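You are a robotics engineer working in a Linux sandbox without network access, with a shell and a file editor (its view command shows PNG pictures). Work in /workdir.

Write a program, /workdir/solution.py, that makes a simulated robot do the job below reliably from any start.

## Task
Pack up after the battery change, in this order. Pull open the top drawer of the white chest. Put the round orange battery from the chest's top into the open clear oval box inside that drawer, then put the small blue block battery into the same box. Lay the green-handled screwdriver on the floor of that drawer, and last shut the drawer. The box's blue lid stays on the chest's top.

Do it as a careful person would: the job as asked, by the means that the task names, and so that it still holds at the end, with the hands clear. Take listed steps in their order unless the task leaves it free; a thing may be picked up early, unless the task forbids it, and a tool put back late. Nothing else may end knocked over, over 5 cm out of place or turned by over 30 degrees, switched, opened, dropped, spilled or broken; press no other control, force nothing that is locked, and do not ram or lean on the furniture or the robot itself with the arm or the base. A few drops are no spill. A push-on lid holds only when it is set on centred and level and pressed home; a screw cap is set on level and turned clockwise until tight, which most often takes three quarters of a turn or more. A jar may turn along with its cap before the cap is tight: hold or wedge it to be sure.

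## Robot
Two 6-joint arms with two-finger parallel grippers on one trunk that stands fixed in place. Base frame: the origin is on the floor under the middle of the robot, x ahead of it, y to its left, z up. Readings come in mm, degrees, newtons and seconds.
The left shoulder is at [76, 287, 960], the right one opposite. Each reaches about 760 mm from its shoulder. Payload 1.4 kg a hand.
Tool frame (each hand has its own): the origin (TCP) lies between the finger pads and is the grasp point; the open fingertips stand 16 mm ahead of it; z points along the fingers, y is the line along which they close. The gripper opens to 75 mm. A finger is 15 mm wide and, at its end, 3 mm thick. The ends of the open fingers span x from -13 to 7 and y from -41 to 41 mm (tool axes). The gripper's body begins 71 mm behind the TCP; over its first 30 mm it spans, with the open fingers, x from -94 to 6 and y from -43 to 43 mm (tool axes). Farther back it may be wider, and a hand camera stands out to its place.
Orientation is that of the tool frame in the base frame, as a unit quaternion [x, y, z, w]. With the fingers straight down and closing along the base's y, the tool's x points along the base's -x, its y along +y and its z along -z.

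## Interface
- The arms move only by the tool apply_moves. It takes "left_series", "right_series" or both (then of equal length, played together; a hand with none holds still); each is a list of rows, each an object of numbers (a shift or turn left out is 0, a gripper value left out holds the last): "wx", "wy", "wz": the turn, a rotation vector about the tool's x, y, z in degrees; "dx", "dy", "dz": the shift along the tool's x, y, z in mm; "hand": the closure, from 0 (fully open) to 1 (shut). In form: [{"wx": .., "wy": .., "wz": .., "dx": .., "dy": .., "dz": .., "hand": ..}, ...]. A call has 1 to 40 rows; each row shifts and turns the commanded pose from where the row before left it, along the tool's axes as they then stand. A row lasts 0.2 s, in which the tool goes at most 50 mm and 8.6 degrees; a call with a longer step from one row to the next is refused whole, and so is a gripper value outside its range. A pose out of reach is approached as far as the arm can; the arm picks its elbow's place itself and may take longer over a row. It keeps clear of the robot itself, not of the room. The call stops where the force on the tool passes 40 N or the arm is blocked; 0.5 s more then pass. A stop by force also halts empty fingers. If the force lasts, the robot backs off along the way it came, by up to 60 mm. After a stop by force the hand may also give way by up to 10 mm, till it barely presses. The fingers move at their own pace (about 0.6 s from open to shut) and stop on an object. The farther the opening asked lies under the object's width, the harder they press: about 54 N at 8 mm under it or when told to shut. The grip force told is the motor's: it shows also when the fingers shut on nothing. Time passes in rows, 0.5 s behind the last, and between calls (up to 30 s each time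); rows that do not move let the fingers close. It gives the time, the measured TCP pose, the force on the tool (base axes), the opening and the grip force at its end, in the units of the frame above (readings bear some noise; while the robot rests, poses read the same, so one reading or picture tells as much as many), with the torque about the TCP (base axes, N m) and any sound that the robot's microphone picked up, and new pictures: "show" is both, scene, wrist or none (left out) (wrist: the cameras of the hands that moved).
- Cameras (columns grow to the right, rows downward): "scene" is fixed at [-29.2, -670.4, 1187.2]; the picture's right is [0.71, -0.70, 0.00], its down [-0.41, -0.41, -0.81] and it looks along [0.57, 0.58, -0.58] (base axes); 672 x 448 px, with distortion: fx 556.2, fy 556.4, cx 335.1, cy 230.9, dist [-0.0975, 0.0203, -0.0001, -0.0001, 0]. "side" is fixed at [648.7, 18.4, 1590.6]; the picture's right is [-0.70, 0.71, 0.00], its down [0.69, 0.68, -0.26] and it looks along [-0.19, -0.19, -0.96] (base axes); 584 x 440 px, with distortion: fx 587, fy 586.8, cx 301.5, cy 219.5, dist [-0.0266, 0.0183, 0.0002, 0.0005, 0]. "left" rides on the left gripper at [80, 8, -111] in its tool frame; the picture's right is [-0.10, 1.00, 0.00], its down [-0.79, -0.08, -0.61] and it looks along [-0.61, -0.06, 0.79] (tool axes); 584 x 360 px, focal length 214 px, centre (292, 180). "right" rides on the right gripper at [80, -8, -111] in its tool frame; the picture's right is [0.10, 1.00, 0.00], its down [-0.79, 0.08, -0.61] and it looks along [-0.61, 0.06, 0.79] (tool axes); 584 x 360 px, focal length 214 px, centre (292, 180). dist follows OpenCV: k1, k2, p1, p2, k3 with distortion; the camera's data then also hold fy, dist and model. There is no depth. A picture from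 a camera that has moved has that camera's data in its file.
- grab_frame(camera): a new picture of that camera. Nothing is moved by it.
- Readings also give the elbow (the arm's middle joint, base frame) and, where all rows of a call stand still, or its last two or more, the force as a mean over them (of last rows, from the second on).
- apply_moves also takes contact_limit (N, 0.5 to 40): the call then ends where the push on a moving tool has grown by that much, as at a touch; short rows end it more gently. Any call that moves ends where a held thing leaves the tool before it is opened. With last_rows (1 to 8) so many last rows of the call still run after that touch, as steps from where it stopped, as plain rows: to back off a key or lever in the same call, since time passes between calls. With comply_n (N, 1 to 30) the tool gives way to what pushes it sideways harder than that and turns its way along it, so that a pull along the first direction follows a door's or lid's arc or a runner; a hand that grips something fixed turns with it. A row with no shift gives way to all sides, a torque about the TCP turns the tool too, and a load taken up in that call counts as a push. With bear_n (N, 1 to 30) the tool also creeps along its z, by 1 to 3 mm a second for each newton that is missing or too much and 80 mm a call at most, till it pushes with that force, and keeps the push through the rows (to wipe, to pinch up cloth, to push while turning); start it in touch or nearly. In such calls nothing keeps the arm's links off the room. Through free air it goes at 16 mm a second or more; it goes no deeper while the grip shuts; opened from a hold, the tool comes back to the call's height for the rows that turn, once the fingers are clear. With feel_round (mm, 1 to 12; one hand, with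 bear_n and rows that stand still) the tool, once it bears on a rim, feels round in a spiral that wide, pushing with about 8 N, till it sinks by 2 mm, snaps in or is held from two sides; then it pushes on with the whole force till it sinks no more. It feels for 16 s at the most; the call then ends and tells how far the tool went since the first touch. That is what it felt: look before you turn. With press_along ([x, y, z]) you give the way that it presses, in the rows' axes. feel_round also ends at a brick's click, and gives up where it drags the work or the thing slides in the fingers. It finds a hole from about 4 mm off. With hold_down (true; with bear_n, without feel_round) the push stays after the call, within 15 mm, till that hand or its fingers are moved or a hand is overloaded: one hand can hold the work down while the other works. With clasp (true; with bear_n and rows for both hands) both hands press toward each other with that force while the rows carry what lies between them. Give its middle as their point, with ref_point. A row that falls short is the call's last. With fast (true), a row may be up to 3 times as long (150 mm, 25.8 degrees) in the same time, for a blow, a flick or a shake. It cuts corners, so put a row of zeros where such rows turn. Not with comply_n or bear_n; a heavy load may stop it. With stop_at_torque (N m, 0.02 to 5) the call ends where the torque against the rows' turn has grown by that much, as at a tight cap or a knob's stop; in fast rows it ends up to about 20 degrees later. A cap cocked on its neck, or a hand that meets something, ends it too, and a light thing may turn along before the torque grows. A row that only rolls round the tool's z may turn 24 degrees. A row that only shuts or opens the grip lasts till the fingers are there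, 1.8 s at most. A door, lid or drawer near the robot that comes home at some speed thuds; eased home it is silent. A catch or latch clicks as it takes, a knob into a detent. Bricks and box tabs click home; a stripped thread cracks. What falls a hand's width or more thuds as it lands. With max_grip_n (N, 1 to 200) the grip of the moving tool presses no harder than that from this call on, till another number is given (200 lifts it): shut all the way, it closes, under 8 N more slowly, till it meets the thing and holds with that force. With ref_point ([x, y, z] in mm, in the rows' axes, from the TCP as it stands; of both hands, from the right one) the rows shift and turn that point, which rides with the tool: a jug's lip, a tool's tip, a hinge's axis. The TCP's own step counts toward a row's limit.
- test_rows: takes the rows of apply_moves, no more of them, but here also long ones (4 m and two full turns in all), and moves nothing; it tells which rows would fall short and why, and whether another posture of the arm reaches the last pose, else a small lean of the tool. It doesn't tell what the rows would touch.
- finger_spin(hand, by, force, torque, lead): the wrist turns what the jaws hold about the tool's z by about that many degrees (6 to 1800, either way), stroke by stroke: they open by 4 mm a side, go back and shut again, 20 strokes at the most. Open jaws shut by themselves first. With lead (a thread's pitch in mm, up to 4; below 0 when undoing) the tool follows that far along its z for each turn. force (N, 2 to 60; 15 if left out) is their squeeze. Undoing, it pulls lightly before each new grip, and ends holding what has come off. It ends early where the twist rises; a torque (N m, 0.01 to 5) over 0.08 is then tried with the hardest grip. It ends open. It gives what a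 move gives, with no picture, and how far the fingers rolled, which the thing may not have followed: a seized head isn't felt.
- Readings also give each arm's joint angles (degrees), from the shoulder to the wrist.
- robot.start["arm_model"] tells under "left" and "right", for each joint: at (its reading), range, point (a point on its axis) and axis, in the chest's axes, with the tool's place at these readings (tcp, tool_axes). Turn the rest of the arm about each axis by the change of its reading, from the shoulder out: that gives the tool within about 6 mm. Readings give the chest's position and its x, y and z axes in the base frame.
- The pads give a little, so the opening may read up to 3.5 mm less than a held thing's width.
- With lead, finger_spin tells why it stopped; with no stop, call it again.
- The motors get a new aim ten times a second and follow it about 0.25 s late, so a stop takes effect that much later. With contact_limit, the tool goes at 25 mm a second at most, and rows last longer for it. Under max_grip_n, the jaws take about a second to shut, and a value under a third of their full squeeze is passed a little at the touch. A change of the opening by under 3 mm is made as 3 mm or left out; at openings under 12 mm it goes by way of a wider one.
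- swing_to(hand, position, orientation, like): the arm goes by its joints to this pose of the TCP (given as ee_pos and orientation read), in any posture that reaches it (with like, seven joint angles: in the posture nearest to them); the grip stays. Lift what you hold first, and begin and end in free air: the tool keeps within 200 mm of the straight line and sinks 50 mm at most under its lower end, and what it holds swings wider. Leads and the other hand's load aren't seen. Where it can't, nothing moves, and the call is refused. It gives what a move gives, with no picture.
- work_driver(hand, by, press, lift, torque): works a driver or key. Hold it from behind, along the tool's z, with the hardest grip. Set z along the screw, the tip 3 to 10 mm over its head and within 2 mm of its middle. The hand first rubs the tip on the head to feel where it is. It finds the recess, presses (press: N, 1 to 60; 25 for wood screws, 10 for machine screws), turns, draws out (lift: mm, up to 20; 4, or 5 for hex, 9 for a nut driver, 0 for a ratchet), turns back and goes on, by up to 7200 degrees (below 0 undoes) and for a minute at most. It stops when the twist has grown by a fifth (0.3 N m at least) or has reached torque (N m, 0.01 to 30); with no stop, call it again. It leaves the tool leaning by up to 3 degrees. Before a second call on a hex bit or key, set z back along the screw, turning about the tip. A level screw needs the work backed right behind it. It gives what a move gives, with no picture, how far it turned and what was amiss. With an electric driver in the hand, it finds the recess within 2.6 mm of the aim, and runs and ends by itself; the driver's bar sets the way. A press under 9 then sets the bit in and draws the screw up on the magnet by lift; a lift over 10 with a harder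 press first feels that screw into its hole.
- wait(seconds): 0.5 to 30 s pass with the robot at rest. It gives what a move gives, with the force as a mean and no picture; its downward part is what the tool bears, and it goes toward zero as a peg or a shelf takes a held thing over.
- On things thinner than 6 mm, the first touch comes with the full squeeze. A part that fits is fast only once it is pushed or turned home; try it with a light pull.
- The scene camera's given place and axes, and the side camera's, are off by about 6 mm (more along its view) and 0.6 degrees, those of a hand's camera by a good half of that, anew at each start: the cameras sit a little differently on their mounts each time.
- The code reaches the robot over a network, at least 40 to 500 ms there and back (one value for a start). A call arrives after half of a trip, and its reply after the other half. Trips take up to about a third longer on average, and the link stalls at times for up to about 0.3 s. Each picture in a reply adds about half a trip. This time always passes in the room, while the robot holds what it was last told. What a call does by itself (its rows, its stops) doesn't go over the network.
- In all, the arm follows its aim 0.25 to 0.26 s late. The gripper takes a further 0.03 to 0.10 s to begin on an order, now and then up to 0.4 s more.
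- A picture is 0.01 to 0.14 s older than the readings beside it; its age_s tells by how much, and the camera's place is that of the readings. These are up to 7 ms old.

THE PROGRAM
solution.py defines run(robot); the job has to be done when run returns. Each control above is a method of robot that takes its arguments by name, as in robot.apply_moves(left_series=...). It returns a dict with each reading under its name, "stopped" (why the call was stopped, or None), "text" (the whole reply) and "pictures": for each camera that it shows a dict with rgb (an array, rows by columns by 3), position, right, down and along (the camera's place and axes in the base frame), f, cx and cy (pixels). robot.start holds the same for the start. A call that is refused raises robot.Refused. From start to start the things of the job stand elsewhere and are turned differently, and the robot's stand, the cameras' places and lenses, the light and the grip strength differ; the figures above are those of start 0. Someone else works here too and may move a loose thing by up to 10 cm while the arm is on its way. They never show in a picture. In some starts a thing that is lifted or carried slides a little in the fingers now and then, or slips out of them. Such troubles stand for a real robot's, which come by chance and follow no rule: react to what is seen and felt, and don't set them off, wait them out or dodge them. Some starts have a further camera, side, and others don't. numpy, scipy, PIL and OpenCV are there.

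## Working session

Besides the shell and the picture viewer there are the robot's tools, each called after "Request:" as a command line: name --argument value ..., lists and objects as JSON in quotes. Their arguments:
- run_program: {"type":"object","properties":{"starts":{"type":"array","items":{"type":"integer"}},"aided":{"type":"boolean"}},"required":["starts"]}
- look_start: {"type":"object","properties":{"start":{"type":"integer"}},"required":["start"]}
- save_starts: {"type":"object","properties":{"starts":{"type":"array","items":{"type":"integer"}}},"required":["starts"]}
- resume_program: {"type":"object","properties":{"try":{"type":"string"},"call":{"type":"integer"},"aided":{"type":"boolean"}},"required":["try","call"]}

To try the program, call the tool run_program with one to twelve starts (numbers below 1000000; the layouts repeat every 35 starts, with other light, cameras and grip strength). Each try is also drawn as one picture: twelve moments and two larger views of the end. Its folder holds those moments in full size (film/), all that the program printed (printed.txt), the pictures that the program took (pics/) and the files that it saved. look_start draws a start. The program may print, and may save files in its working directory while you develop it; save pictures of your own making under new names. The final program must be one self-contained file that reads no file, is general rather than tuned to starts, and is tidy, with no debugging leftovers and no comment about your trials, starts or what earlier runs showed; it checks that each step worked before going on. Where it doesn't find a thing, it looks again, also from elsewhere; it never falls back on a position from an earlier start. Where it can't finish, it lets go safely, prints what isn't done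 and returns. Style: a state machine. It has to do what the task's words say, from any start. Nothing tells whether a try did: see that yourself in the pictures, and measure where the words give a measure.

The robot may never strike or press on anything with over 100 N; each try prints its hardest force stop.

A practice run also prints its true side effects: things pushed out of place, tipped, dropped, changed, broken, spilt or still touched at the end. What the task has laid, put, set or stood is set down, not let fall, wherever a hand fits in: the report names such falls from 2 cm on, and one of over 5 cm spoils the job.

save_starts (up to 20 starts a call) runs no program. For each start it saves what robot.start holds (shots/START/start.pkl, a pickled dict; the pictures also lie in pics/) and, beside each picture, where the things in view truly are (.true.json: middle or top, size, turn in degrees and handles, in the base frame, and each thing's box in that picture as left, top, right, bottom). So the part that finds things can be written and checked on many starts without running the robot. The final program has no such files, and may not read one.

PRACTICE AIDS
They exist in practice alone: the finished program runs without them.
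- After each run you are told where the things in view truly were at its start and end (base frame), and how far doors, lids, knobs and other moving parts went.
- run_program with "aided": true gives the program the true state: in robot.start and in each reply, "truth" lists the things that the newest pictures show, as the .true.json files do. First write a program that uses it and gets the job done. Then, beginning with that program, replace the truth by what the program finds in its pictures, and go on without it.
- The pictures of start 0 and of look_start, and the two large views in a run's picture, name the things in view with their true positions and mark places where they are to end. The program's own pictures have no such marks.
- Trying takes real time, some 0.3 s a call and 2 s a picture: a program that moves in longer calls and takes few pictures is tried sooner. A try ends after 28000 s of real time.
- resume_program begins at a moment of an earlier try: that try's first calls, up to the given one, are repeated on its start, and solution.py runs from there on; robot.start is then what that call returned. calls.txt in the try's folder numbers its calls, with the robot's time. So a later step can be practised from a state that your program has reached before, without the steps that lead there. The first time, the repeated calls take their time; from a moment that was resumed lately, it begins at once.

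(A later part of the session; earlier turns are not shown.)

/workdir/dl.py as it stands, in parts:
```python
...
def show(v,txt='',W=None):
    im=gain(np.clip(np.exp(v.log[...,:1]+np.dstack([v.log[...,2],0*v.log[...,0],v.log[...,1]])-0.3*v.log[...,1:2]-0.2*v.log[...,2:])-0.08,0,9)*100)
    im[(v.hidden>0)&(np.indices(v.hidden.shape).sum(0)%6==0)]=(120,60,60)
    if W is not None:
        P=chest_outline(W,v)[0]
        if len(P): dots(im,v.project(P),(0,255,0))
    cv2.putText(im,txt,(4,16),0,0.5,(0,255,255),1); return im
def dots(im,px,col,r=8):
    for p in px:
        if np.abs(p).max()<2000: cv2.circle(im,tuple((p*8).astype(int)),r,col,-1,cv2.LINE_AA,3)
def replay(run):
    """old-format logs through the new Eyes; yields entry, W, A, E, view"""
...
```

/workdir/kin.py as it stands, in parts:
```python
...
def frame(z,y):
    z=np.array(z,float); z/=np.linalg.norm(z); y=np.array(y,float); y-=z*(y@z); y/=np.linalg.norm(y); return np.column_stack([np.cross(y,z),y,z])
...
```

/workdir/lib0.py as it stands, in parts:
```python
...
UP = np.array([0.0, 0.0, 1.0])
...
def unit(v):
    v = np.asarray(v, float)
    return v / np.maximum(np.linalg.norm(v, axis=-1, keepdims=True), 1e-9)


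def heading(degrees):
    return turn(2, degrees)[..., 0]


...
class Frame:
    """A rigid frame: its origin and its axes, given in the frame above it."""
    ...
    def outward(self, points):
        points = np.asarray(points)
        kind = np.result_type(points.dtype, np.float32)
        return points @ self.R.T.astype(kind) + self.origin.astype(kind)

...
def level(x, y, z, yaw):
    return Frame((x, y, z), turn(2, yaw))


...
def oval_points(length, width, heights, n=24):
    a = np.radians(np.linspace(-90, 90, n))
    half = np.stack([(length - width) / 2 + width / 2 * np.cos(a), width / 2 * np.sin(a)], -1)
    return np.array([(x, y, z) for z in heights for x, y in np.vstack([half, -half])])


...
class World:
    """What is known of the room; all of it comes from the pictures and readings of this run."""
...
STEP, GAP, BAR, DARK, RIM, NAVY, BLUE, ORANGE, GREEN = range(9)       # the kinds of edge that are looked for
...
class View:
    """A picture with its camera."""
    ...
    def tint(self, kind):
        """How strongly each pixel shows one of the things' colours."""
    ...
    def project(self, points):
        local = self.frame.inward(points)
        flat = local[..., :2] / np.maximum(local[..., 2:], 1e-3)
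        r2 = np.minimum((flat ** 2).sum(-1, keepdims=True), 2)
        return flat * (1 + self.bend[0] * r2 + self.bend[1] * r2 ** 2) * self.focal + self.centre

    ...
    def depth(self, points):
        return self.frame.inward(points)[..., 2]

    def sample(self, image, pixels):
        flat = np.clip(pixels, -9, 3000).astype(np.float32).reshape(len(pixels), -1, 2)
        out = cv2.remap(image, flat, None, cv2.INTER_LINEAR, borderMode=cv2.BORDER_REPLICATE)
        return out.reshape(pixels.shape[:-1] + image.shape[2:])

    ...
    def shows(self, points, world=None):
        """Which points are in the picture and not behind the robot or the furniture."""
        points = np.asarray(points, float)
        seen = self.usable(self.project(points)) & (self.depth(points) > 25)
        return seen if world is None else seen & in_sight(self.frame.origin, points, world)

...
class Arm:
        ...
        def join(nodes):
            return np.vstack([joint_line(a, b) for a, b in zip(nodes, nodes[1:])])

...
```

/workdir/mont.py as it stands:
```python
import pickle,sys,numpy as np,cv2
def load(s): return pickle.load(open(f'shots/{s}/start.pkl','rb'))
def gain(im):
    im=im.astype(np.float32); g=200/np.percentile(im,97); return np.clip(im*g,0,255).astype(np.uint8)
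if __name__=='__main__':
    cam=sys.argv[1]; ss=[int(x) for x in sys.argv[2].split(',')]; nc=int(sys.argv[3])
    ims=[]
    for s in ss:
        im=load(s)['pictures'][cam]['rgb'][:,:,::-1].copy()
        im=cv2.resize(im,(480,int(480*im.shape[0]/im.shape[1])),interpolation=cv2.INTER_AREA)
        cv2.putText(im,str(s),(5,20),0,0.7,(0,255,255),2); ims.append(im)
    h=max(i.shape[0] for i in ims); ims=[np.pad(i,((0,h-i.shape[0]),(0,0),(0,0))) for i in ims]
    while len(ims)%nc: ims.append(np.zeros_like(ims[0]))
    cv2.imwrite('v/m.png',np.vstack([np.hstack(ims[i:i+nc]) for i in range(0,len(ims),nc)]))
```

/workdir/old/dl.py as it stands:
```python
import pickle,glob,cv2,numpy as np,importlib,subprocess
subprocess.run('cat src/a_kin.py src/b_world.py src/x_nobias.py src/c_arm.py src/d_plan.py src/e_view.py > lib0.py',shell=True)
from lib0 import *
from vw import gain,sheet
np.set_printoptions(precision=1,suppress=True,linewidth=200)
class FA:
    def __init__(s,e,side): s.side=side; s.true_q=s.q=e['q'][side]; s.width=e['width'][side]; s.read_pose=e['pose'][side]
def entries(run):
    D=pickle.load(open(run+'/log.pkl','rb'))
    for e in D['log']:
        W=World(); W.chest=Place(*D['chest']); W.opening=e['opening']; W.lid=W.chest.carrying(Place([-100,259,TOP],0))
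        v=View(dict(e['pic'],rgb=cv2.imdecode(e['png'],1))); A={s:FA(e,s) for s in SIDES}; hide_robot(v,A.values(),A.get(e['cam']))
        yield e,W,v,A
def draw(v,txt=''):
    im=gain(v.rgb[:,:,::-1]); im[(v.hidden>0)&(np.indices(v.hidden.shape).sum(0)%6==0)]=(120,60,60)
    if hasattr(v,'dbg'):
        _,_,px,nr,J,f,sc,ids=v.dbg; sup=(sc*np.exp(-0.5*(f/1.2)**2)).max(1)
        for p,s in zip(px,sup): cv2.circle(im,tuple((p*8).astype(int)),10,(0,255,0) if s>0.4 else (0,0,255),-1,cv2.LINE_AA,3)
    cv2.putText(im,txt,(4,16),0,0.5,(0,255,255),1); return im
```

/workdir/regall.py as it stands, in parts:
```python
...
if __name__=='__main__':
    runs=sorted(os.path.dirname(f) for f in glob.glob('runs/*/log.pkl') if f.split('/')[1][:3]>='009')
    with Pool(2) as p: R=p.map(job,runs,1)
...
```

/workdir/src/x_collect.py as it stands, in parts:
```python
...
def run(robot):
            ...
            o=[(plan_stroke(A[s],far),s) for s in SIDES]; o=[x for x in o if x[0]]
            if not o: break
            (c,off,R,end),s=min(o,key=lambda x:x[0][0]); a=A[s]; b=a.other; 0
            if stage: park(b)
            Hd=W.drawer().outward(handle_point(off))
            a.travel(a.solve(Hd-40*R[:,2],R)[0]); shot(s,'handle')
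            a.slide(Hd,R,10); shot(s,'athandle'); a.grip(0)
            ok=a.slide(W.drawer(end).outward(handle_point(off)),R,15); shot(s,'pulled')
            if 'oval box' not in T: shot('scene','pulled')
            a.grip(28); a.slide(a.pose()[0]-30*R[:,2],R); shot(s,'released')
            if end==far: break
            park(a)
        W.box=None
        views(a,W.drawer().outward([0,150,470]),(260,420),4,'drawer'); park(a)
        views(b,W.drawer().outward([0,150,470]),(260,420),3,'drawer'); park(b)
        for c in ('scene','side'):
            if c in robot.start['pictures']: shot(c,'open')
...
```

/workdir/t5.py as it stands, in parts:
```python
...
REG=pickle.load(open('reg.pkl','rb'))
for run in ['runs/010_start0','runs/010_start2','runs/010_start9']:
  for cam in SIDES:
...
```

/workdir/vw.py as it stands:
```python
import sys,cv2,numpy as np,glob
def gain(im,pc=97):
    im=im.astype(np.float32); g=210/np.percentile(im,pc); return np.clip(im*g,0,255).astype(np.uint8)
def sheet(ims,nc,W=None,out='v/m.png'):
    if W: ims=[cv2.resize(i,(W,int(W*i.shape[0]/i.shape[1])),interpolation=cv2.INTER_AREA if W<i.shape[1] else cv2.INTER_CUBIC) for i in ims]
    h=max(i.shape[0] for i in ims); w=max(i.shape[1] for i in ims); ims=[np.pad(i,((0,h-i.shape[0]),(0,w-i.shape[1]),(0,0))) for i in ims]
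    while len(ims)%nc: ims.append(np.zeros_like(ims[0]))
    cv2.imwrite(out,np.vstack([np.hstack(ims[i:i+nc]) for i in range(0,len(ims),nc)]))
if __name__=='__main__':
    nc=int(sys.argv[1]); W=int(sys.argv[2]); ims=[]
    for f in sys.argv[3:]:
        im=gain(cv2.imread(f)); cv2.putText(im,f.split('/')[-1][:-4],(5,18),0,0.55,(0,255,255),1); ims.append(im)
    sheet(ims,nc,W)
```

View /workdir/v/m.png

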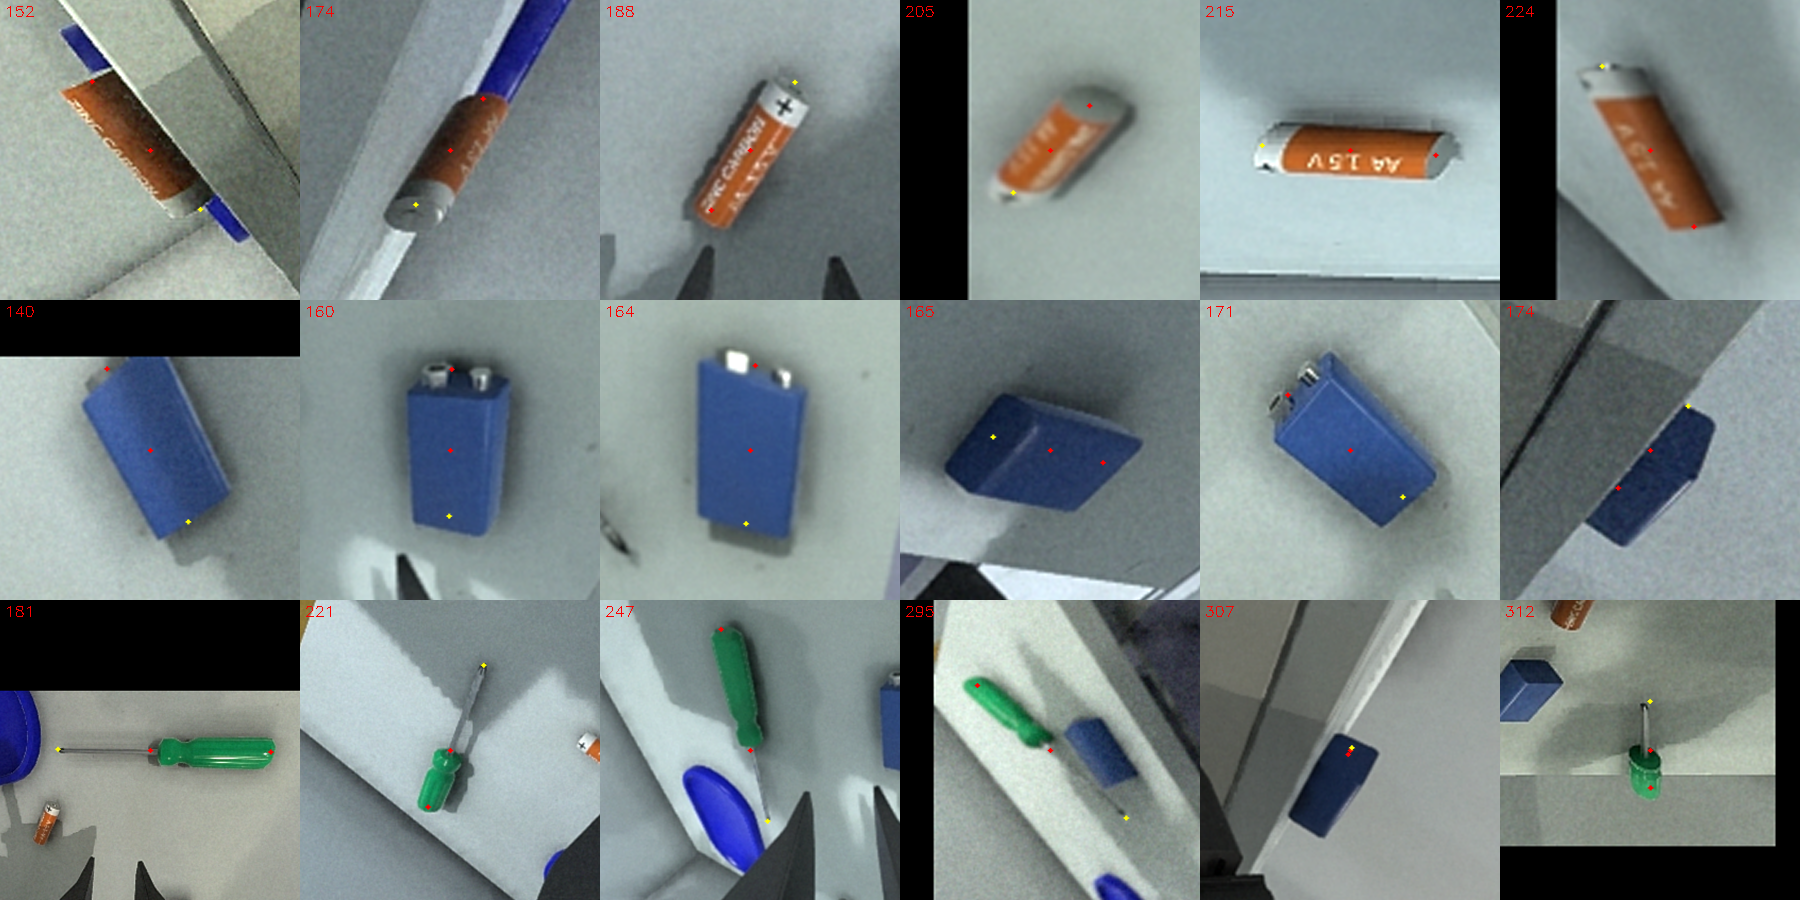

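```bash
cd /workdir && cat > t10.py <<'EOF'
from dl import *
ims=[]
for run,ks in (('runs/010_start4',(13,15,20)),('runs/010_start2',(16,)),('runs/010_start6',(15,)),('runs/009_start21',(16,))):
    for k,(e,W,A,E,v) in enumerate(replay(run)):
        if k not in ks: continue
        t=e['T']['oval box']; B=level(*t['c'][:2],0,t['a']); p=v.project(t['c']); r=150*v.focal[0]/v.depth(t['c']); s=190/r
        M=np.array([[s,0,190-s*p[0]],[0,s,190-s*p[1]]]); wa=lambda im:cv2.warpAffine(im,M,(380,380),flags=cv2.INTER_CUBIC)
        a=wa(show(v)); L=wa(v.log[...,0]); Cc=wa(cv2.GaussianBlur(v.log[...,2],(0,0),1))
        g=lambda x:cv2.cvtColor(np.clip(x,0,255).astype(np.uint8),cv2.COLOR_GRAY2BGR)
        hp=g(128+500*(L-cv2.GaussianBlur(L,(0,0),10))); ch=g(Cc*600+20)
        for z in (425,523): dots(a,(v.project(B.outward(oval_points(179,96,(z,),9)))-p)*s+190,(0,0,255),10)
        ims.append(np.vstack([a,hp,ch]))
sheet(ims,6,320)
EOF
export OMP_NUM_THREADS=1 OPENBLAS_NUM_THREADS=1; python3 t10.py
```

```text
(no output)
```

View /workdir/v/m.png

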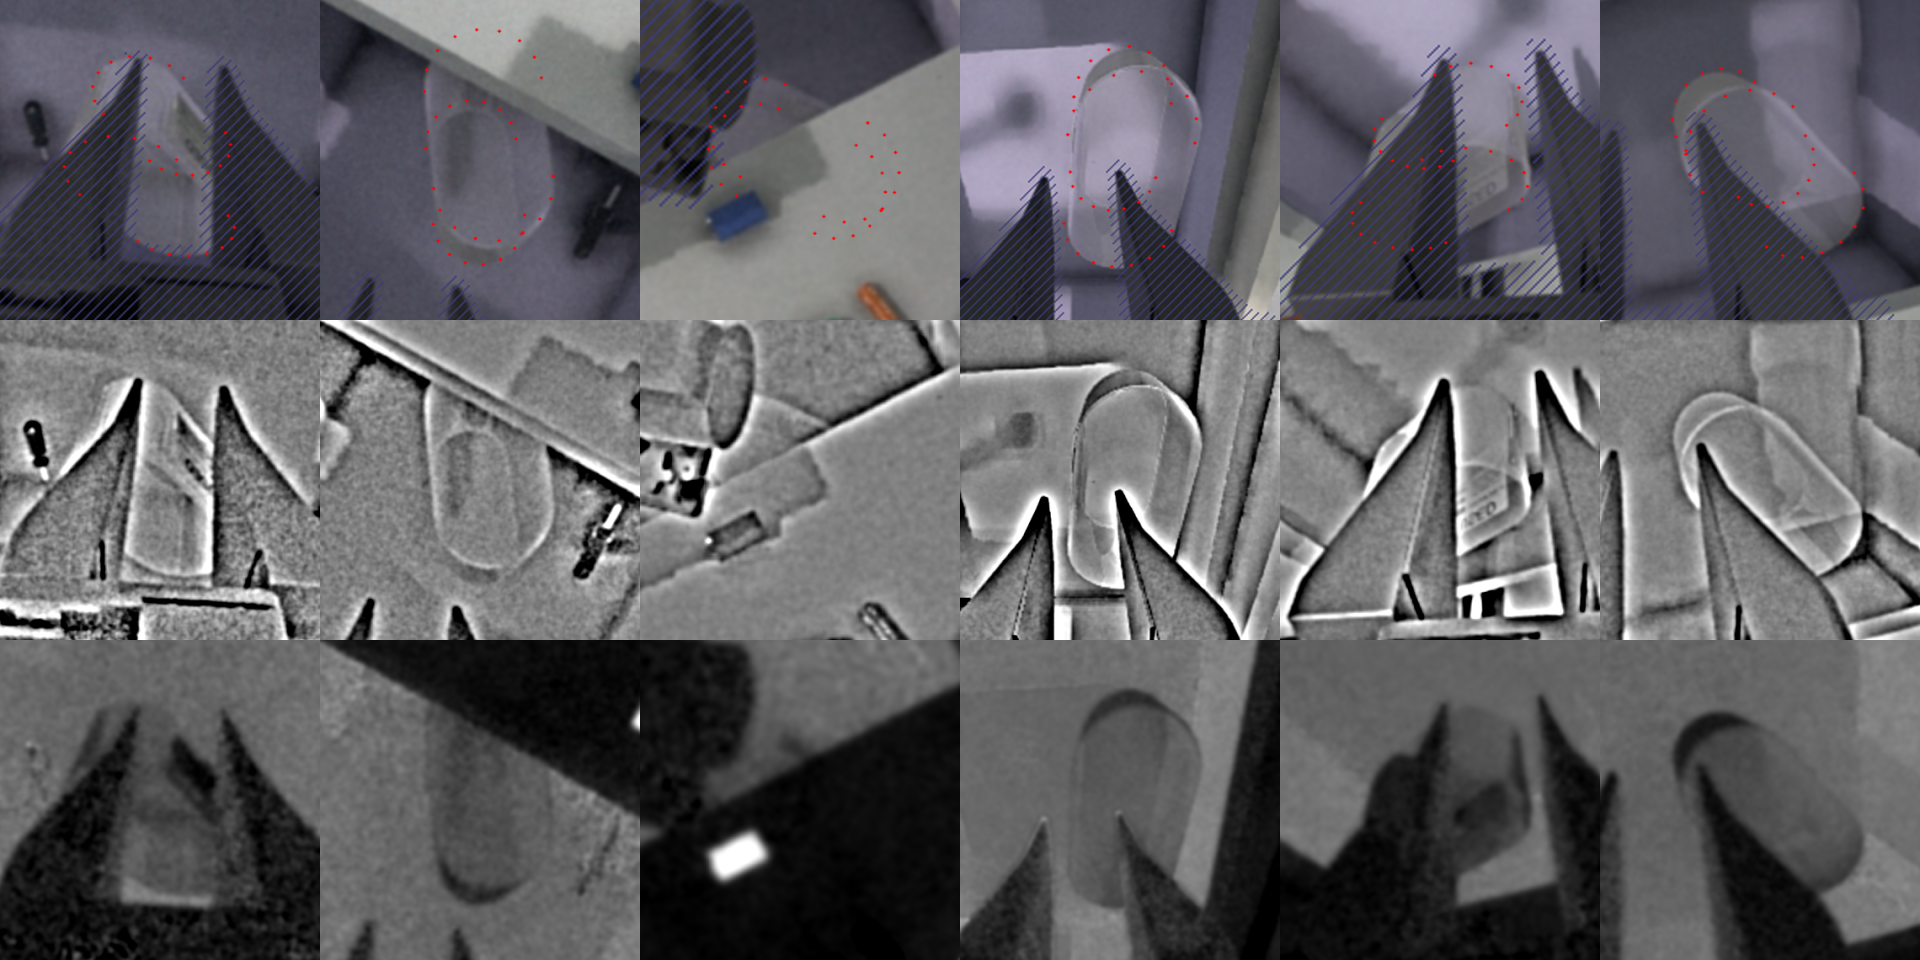

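```bash
cd /workdir && cat > cache.py <<'EOF'
from dl import *
out={}
for run in sorted(os.path.dirname(f) for f in glob.glob('runs/*/log.pkl') if '009'<=f.split('/')[1][:3]<='010'):
    out[run]=[]
    for k,(e,W,A,E,v) in enumerate(replay(run)):
        out[run].append(dict(k=k,cam=e['cam'],tag=e['tag'],T=e['T'],opening=W.opening,true_opening=e['opening'],sure=v.sure,frame=(v.frame.origin,v.frame.R),hidden=np.packbits(v.hidden),white=E.white[e['cam']],pic=e['pic'],png=e['png']))
    print(run,''.join('+' if x['sure'] else '-' for x in out[run]),round(W.opening-e['opening'],1))
pickle.dump(out,open('views.pkl','wb'))
EOF
cat >> dl.py <<'EOF'
def cached(x):
    v=View(dict(x['pic'],rgb=cv2.imdecode(x['png'],1)),Frame(*x['frame']),x['white']); v.hidden=np.unpackbits(x['hidden'])[:v.hidden.size].reshape(v.hidden.shape); v.sure=x['sure']
    W=World(); W.opening=x['opening']; W.robot=Frame(); return v,W
EOF
cat > vote2.py <<'EOF'
from dl import *
V=pickle.load(open('views.pkl','rb'))
I,Z=np.meshgrid(np.arange(-8,26,.5),np.arange(415,535,1.)); acc=np.zeros((2,2)+I.shape); cnt=np.zeros((2,)+I.shape)
for run in V:
    for x in V[run]:
        if not(x['sure'] and x['tag'] in('drawer','open') and 'oval box' in x['T'] and x['opening']>200): continue
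        v,W=cached(x); t=x['T']['oval box']; B=level(*t['c'][:2],0,t['a']); g=[cv2.Sobel(v.log,cv2.CV_32F,*d)/8 for d in ((1,0),(0,1))]
        S=[(np.array([41.5*np.sign(np.cos(np.radians(a))),0,0]),heading(a),0) for a in (-60,-30,0,30,60,120,150,180,210,240)]+[(np.array([u,0,0.]),heading(a),1) for u in (-30,0,30) for a in (90,-90)]
        for c,n,j in S:
            P=B.outward(c+(48-I[...,None])*n+Z[...,None]*UP); px=v.project(P); d=unit(v.project(P+B.R@np.cross(UP,n))-px); ok=v.shows(P,W)
            gx,gy=v.sample(g[0],px),v.sample(g[1],px); a=np.abs(gx*d[...,1:]-gy*d[...,:1]); b=np.abs(gx*d[...,:1]+gy*d[...,1:]); s=np.maximum(a-b,0)/[0.012,1,0.005]; s=s**2/(1+s**2)
            acc[j,0]+=ok*s[...,0]; acc[j,1]+=ok*s[...,2]; cnt[j]+=ok
ims=[]
for j in (0,1):
  for c in (0,1):
    H=acc[j,c]/np.maximum(cnt[j],1); im=cv2.applyColorMap(np.clip((H-H.min())/np.ptp(H)*255,0,255).astype(np.uint8),cv2.COLORMAP_INFERNO)[::-1]; ims.append(cv2.resize(im,None,fx=3,fy=6))
    pk=(H==ndimage.maximum_filter(H,11))&(H>H.mean()+H.std()); print(j,c,H.mean().round(2),[(float(I[a,b]),float(Z[a,b]),round(float(H[a,b]),2)) for a,b in zip(*np.nonzero(pk))])
sheet(ims,4)
EOF
export OMP_NUM_THREADS=1 OPENBLAS_NUM_THREADS=1; python3 cache.py; python3 vote2.py
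```

```text
runs/009_start17 ++++++++++++++++++++++++ -0.2
runs/009_start21 -+++++++++++++++++++++++ -1.2
runs/009_start32 -+++++++++++++++++++++++++++ -0.3
runs/010_start0 ++++++++++++++++++++++++ 1.2
runs/010_start1 ++++-+++++++++++++++++++ -1.9
runs/010_start10 -+++++++++++++++++++++++ -1.2
runs/010_start11 ++++++++++++++++++++++++ -1.7
runs/010_start2 ++++++++++++++++++++++++ -0.8
runs/010_start3 ++++++++++++++++++++++++ -1.0
runs/010_start4 -++++++++++++++++++++ -0.9
runs/010_start5 ++++++++++++++++++++++++ -1.0
runs/010_start6 ++++++++++++++++++++++++ -0.9
runs/010_start7 ++++++++++++++++++++++++ 1.3
runs/010_start8 ++++++++++++++++++++++++ -0.1
runs/010_start9 -+++++++++++++++++++++++ 0.8
0 0 0.24 [(-8.0, 415.0, 0.48), (-2.5, 415.0, 0.96), (2.5, 415.0, 0.98), (25.0, 419.0, 0.51), (3.0, 423.0, 0.98), (-2.0, 522.0, 0.64)]
0 1 0.2 [(2.5, 415.0, 0.96), (-6.0, 422.0, 0.86), (25.5, 422.0, 0.37), (-5.0, 518.0, 0.44)]
1 0 0.34 [(10.0, 417.0, 0.95), (2.5, 419.0, 0.83), (-0.5, 421.0, 0.47), (19.5, 421.0, 0.89), (-7.5, 422.0, 0.7), (3.5, 431.0, 0.52), (1.5, 446.0, 0.51), (-2.0, 476.0, 0.46), (2.5, 480.0, 0.47), (0.0, 486.0, 0.46), (0.0, 501.0, 0.53), (0.0, 523.0, 0.65)]
1 1 0.27 [(10.0, 417.0, 0.92), (1.5, 420.0, 0.53), (19.5, 421.0, 0.86), (-5.5, 423.0, 0.55), (2.5, 442.0, 0.5), (-2.0, 484.0, 0.37), (-6.0, 494.0, 0.38), (-0.5, 502.0, 0.4), (-4.5, 518.0, 0.45), (-1.5, 521.0, 0.46)]
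```

View /workdir/v/m.png

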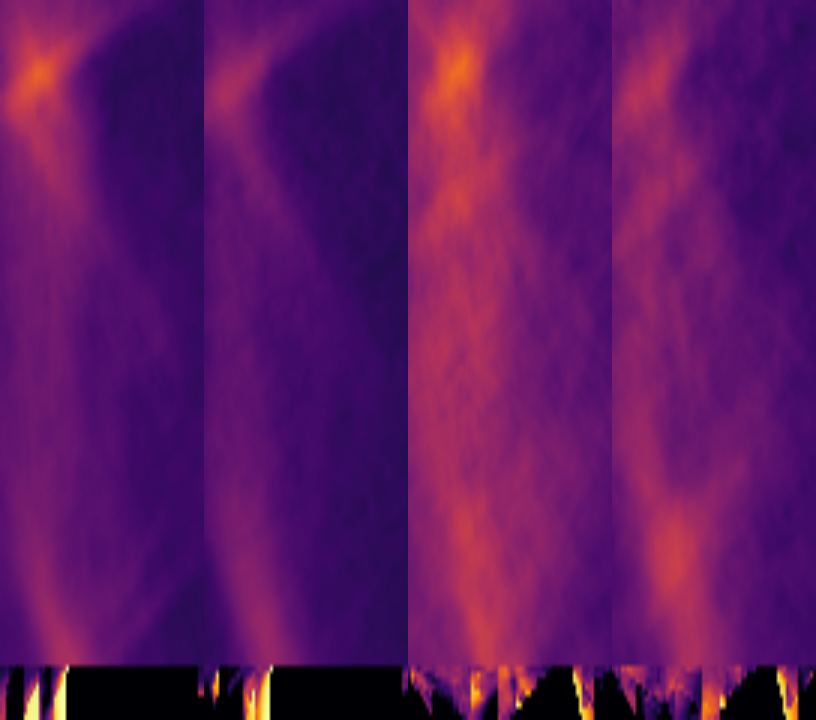

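```bash
cd /workdir && cat > vote3.py <<'EOF'
from dl import *
V=pickle.load(open('views.pkl','rb'))
I=np.arange(-7,7,.25)
for name,L,Wd,zs in (('oval box',179,96,(523,426)),('blue box lid',186,103,(614,603))):
  for z in zs:
    angs=np.arange(0,91,15); acc=np.zeros((len(angs)+1,len(I))); cnt=acc*0
    for run in V:
        for x in V[run]:
            if not(x['sure'] and name in x['T'] and (x['opening']>200 and x['tag'] in('drawer','open') or 'lid' in name and x['tag'] in ('top','closed'))): continue
            v,W=cached(x); t=x['T'][name]; B=level(*t['c'][:2],0,t['a']); im=v.log[...,0] if 'oval' in name else np.clip(v.tint(NAVY),0,.9)/5; g=[cv2.Sobel(im,cv2.CV_32F,*d)/8 for d in ((1,0),(0,1))]
            for j,a in enumerate([*angs,90]):
              for sx,sy in ((1,1),(1,-1),(-1,1),(-1,-1)):
                n=heading(a)*[sx,sy,1]; c=np.array([sx*41.5*(j<len(angs)),0,0])
                P=B.outward(c+(Wd/2+I[...,None])*n+z*UP); px=v.project(P); d=unit(v.project(P+B.R@np.cross(UP,n))-px); ok=v.shows(P,W)
                gx,gy=v.sample(g[0],px),v.sample(g[1],px); s=np.maximum(np.abs(gx*d[...,1]-gy*d[...,0])-np.abs(gx*d[...,0]+gy*d[...,1]),0)/0.025; acc[j]+=ok*s**2/(1+s**2); cnt[j]+=ok
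    H=acc/cnt; w=np.maximum(H-0.5*(H.max(1)+H.min(1))[:,None],0); print(name,z,(w@I/w.sum(1)),H.max(1).round(2).tolist())
EOF
export OMP_NUM_THREADS=1 OPENBLAS_NUM_THREADS=1; python3 vote3.py
```

```text
oval box 523 [ 2.3  2.2  2.   1.4  0.8  0.2 -0.1 -0.3] [0.5, 0.52, 0.53, 0.48, 0.49, 0.48, 0.49, 0.52]
oval box 426 [-1.2 -1.5 -1.6 -3.  -3.8 -4.4 -4.8 -4.7] [0.3, 0.32, 0.31, 0.35, 0.37, 0.37, 0.33, 0.35]
blue box lid 614 [-1.8 -1.4 -1.6 -1.8 -2.7 -3.3 -3.5 -3.5] [0.37, 0.4, 0.42, 0.41, 0.4, 0.37, 0.38, 0.38]
blue box lid 603 [ 1.6  1.7  1.3  1.2  0.5 -0.1 -0.4 -0.2] [0.43, 0.44, 0.41, 0.43, 0.44, 0.47, 0.49, 0.49]
```

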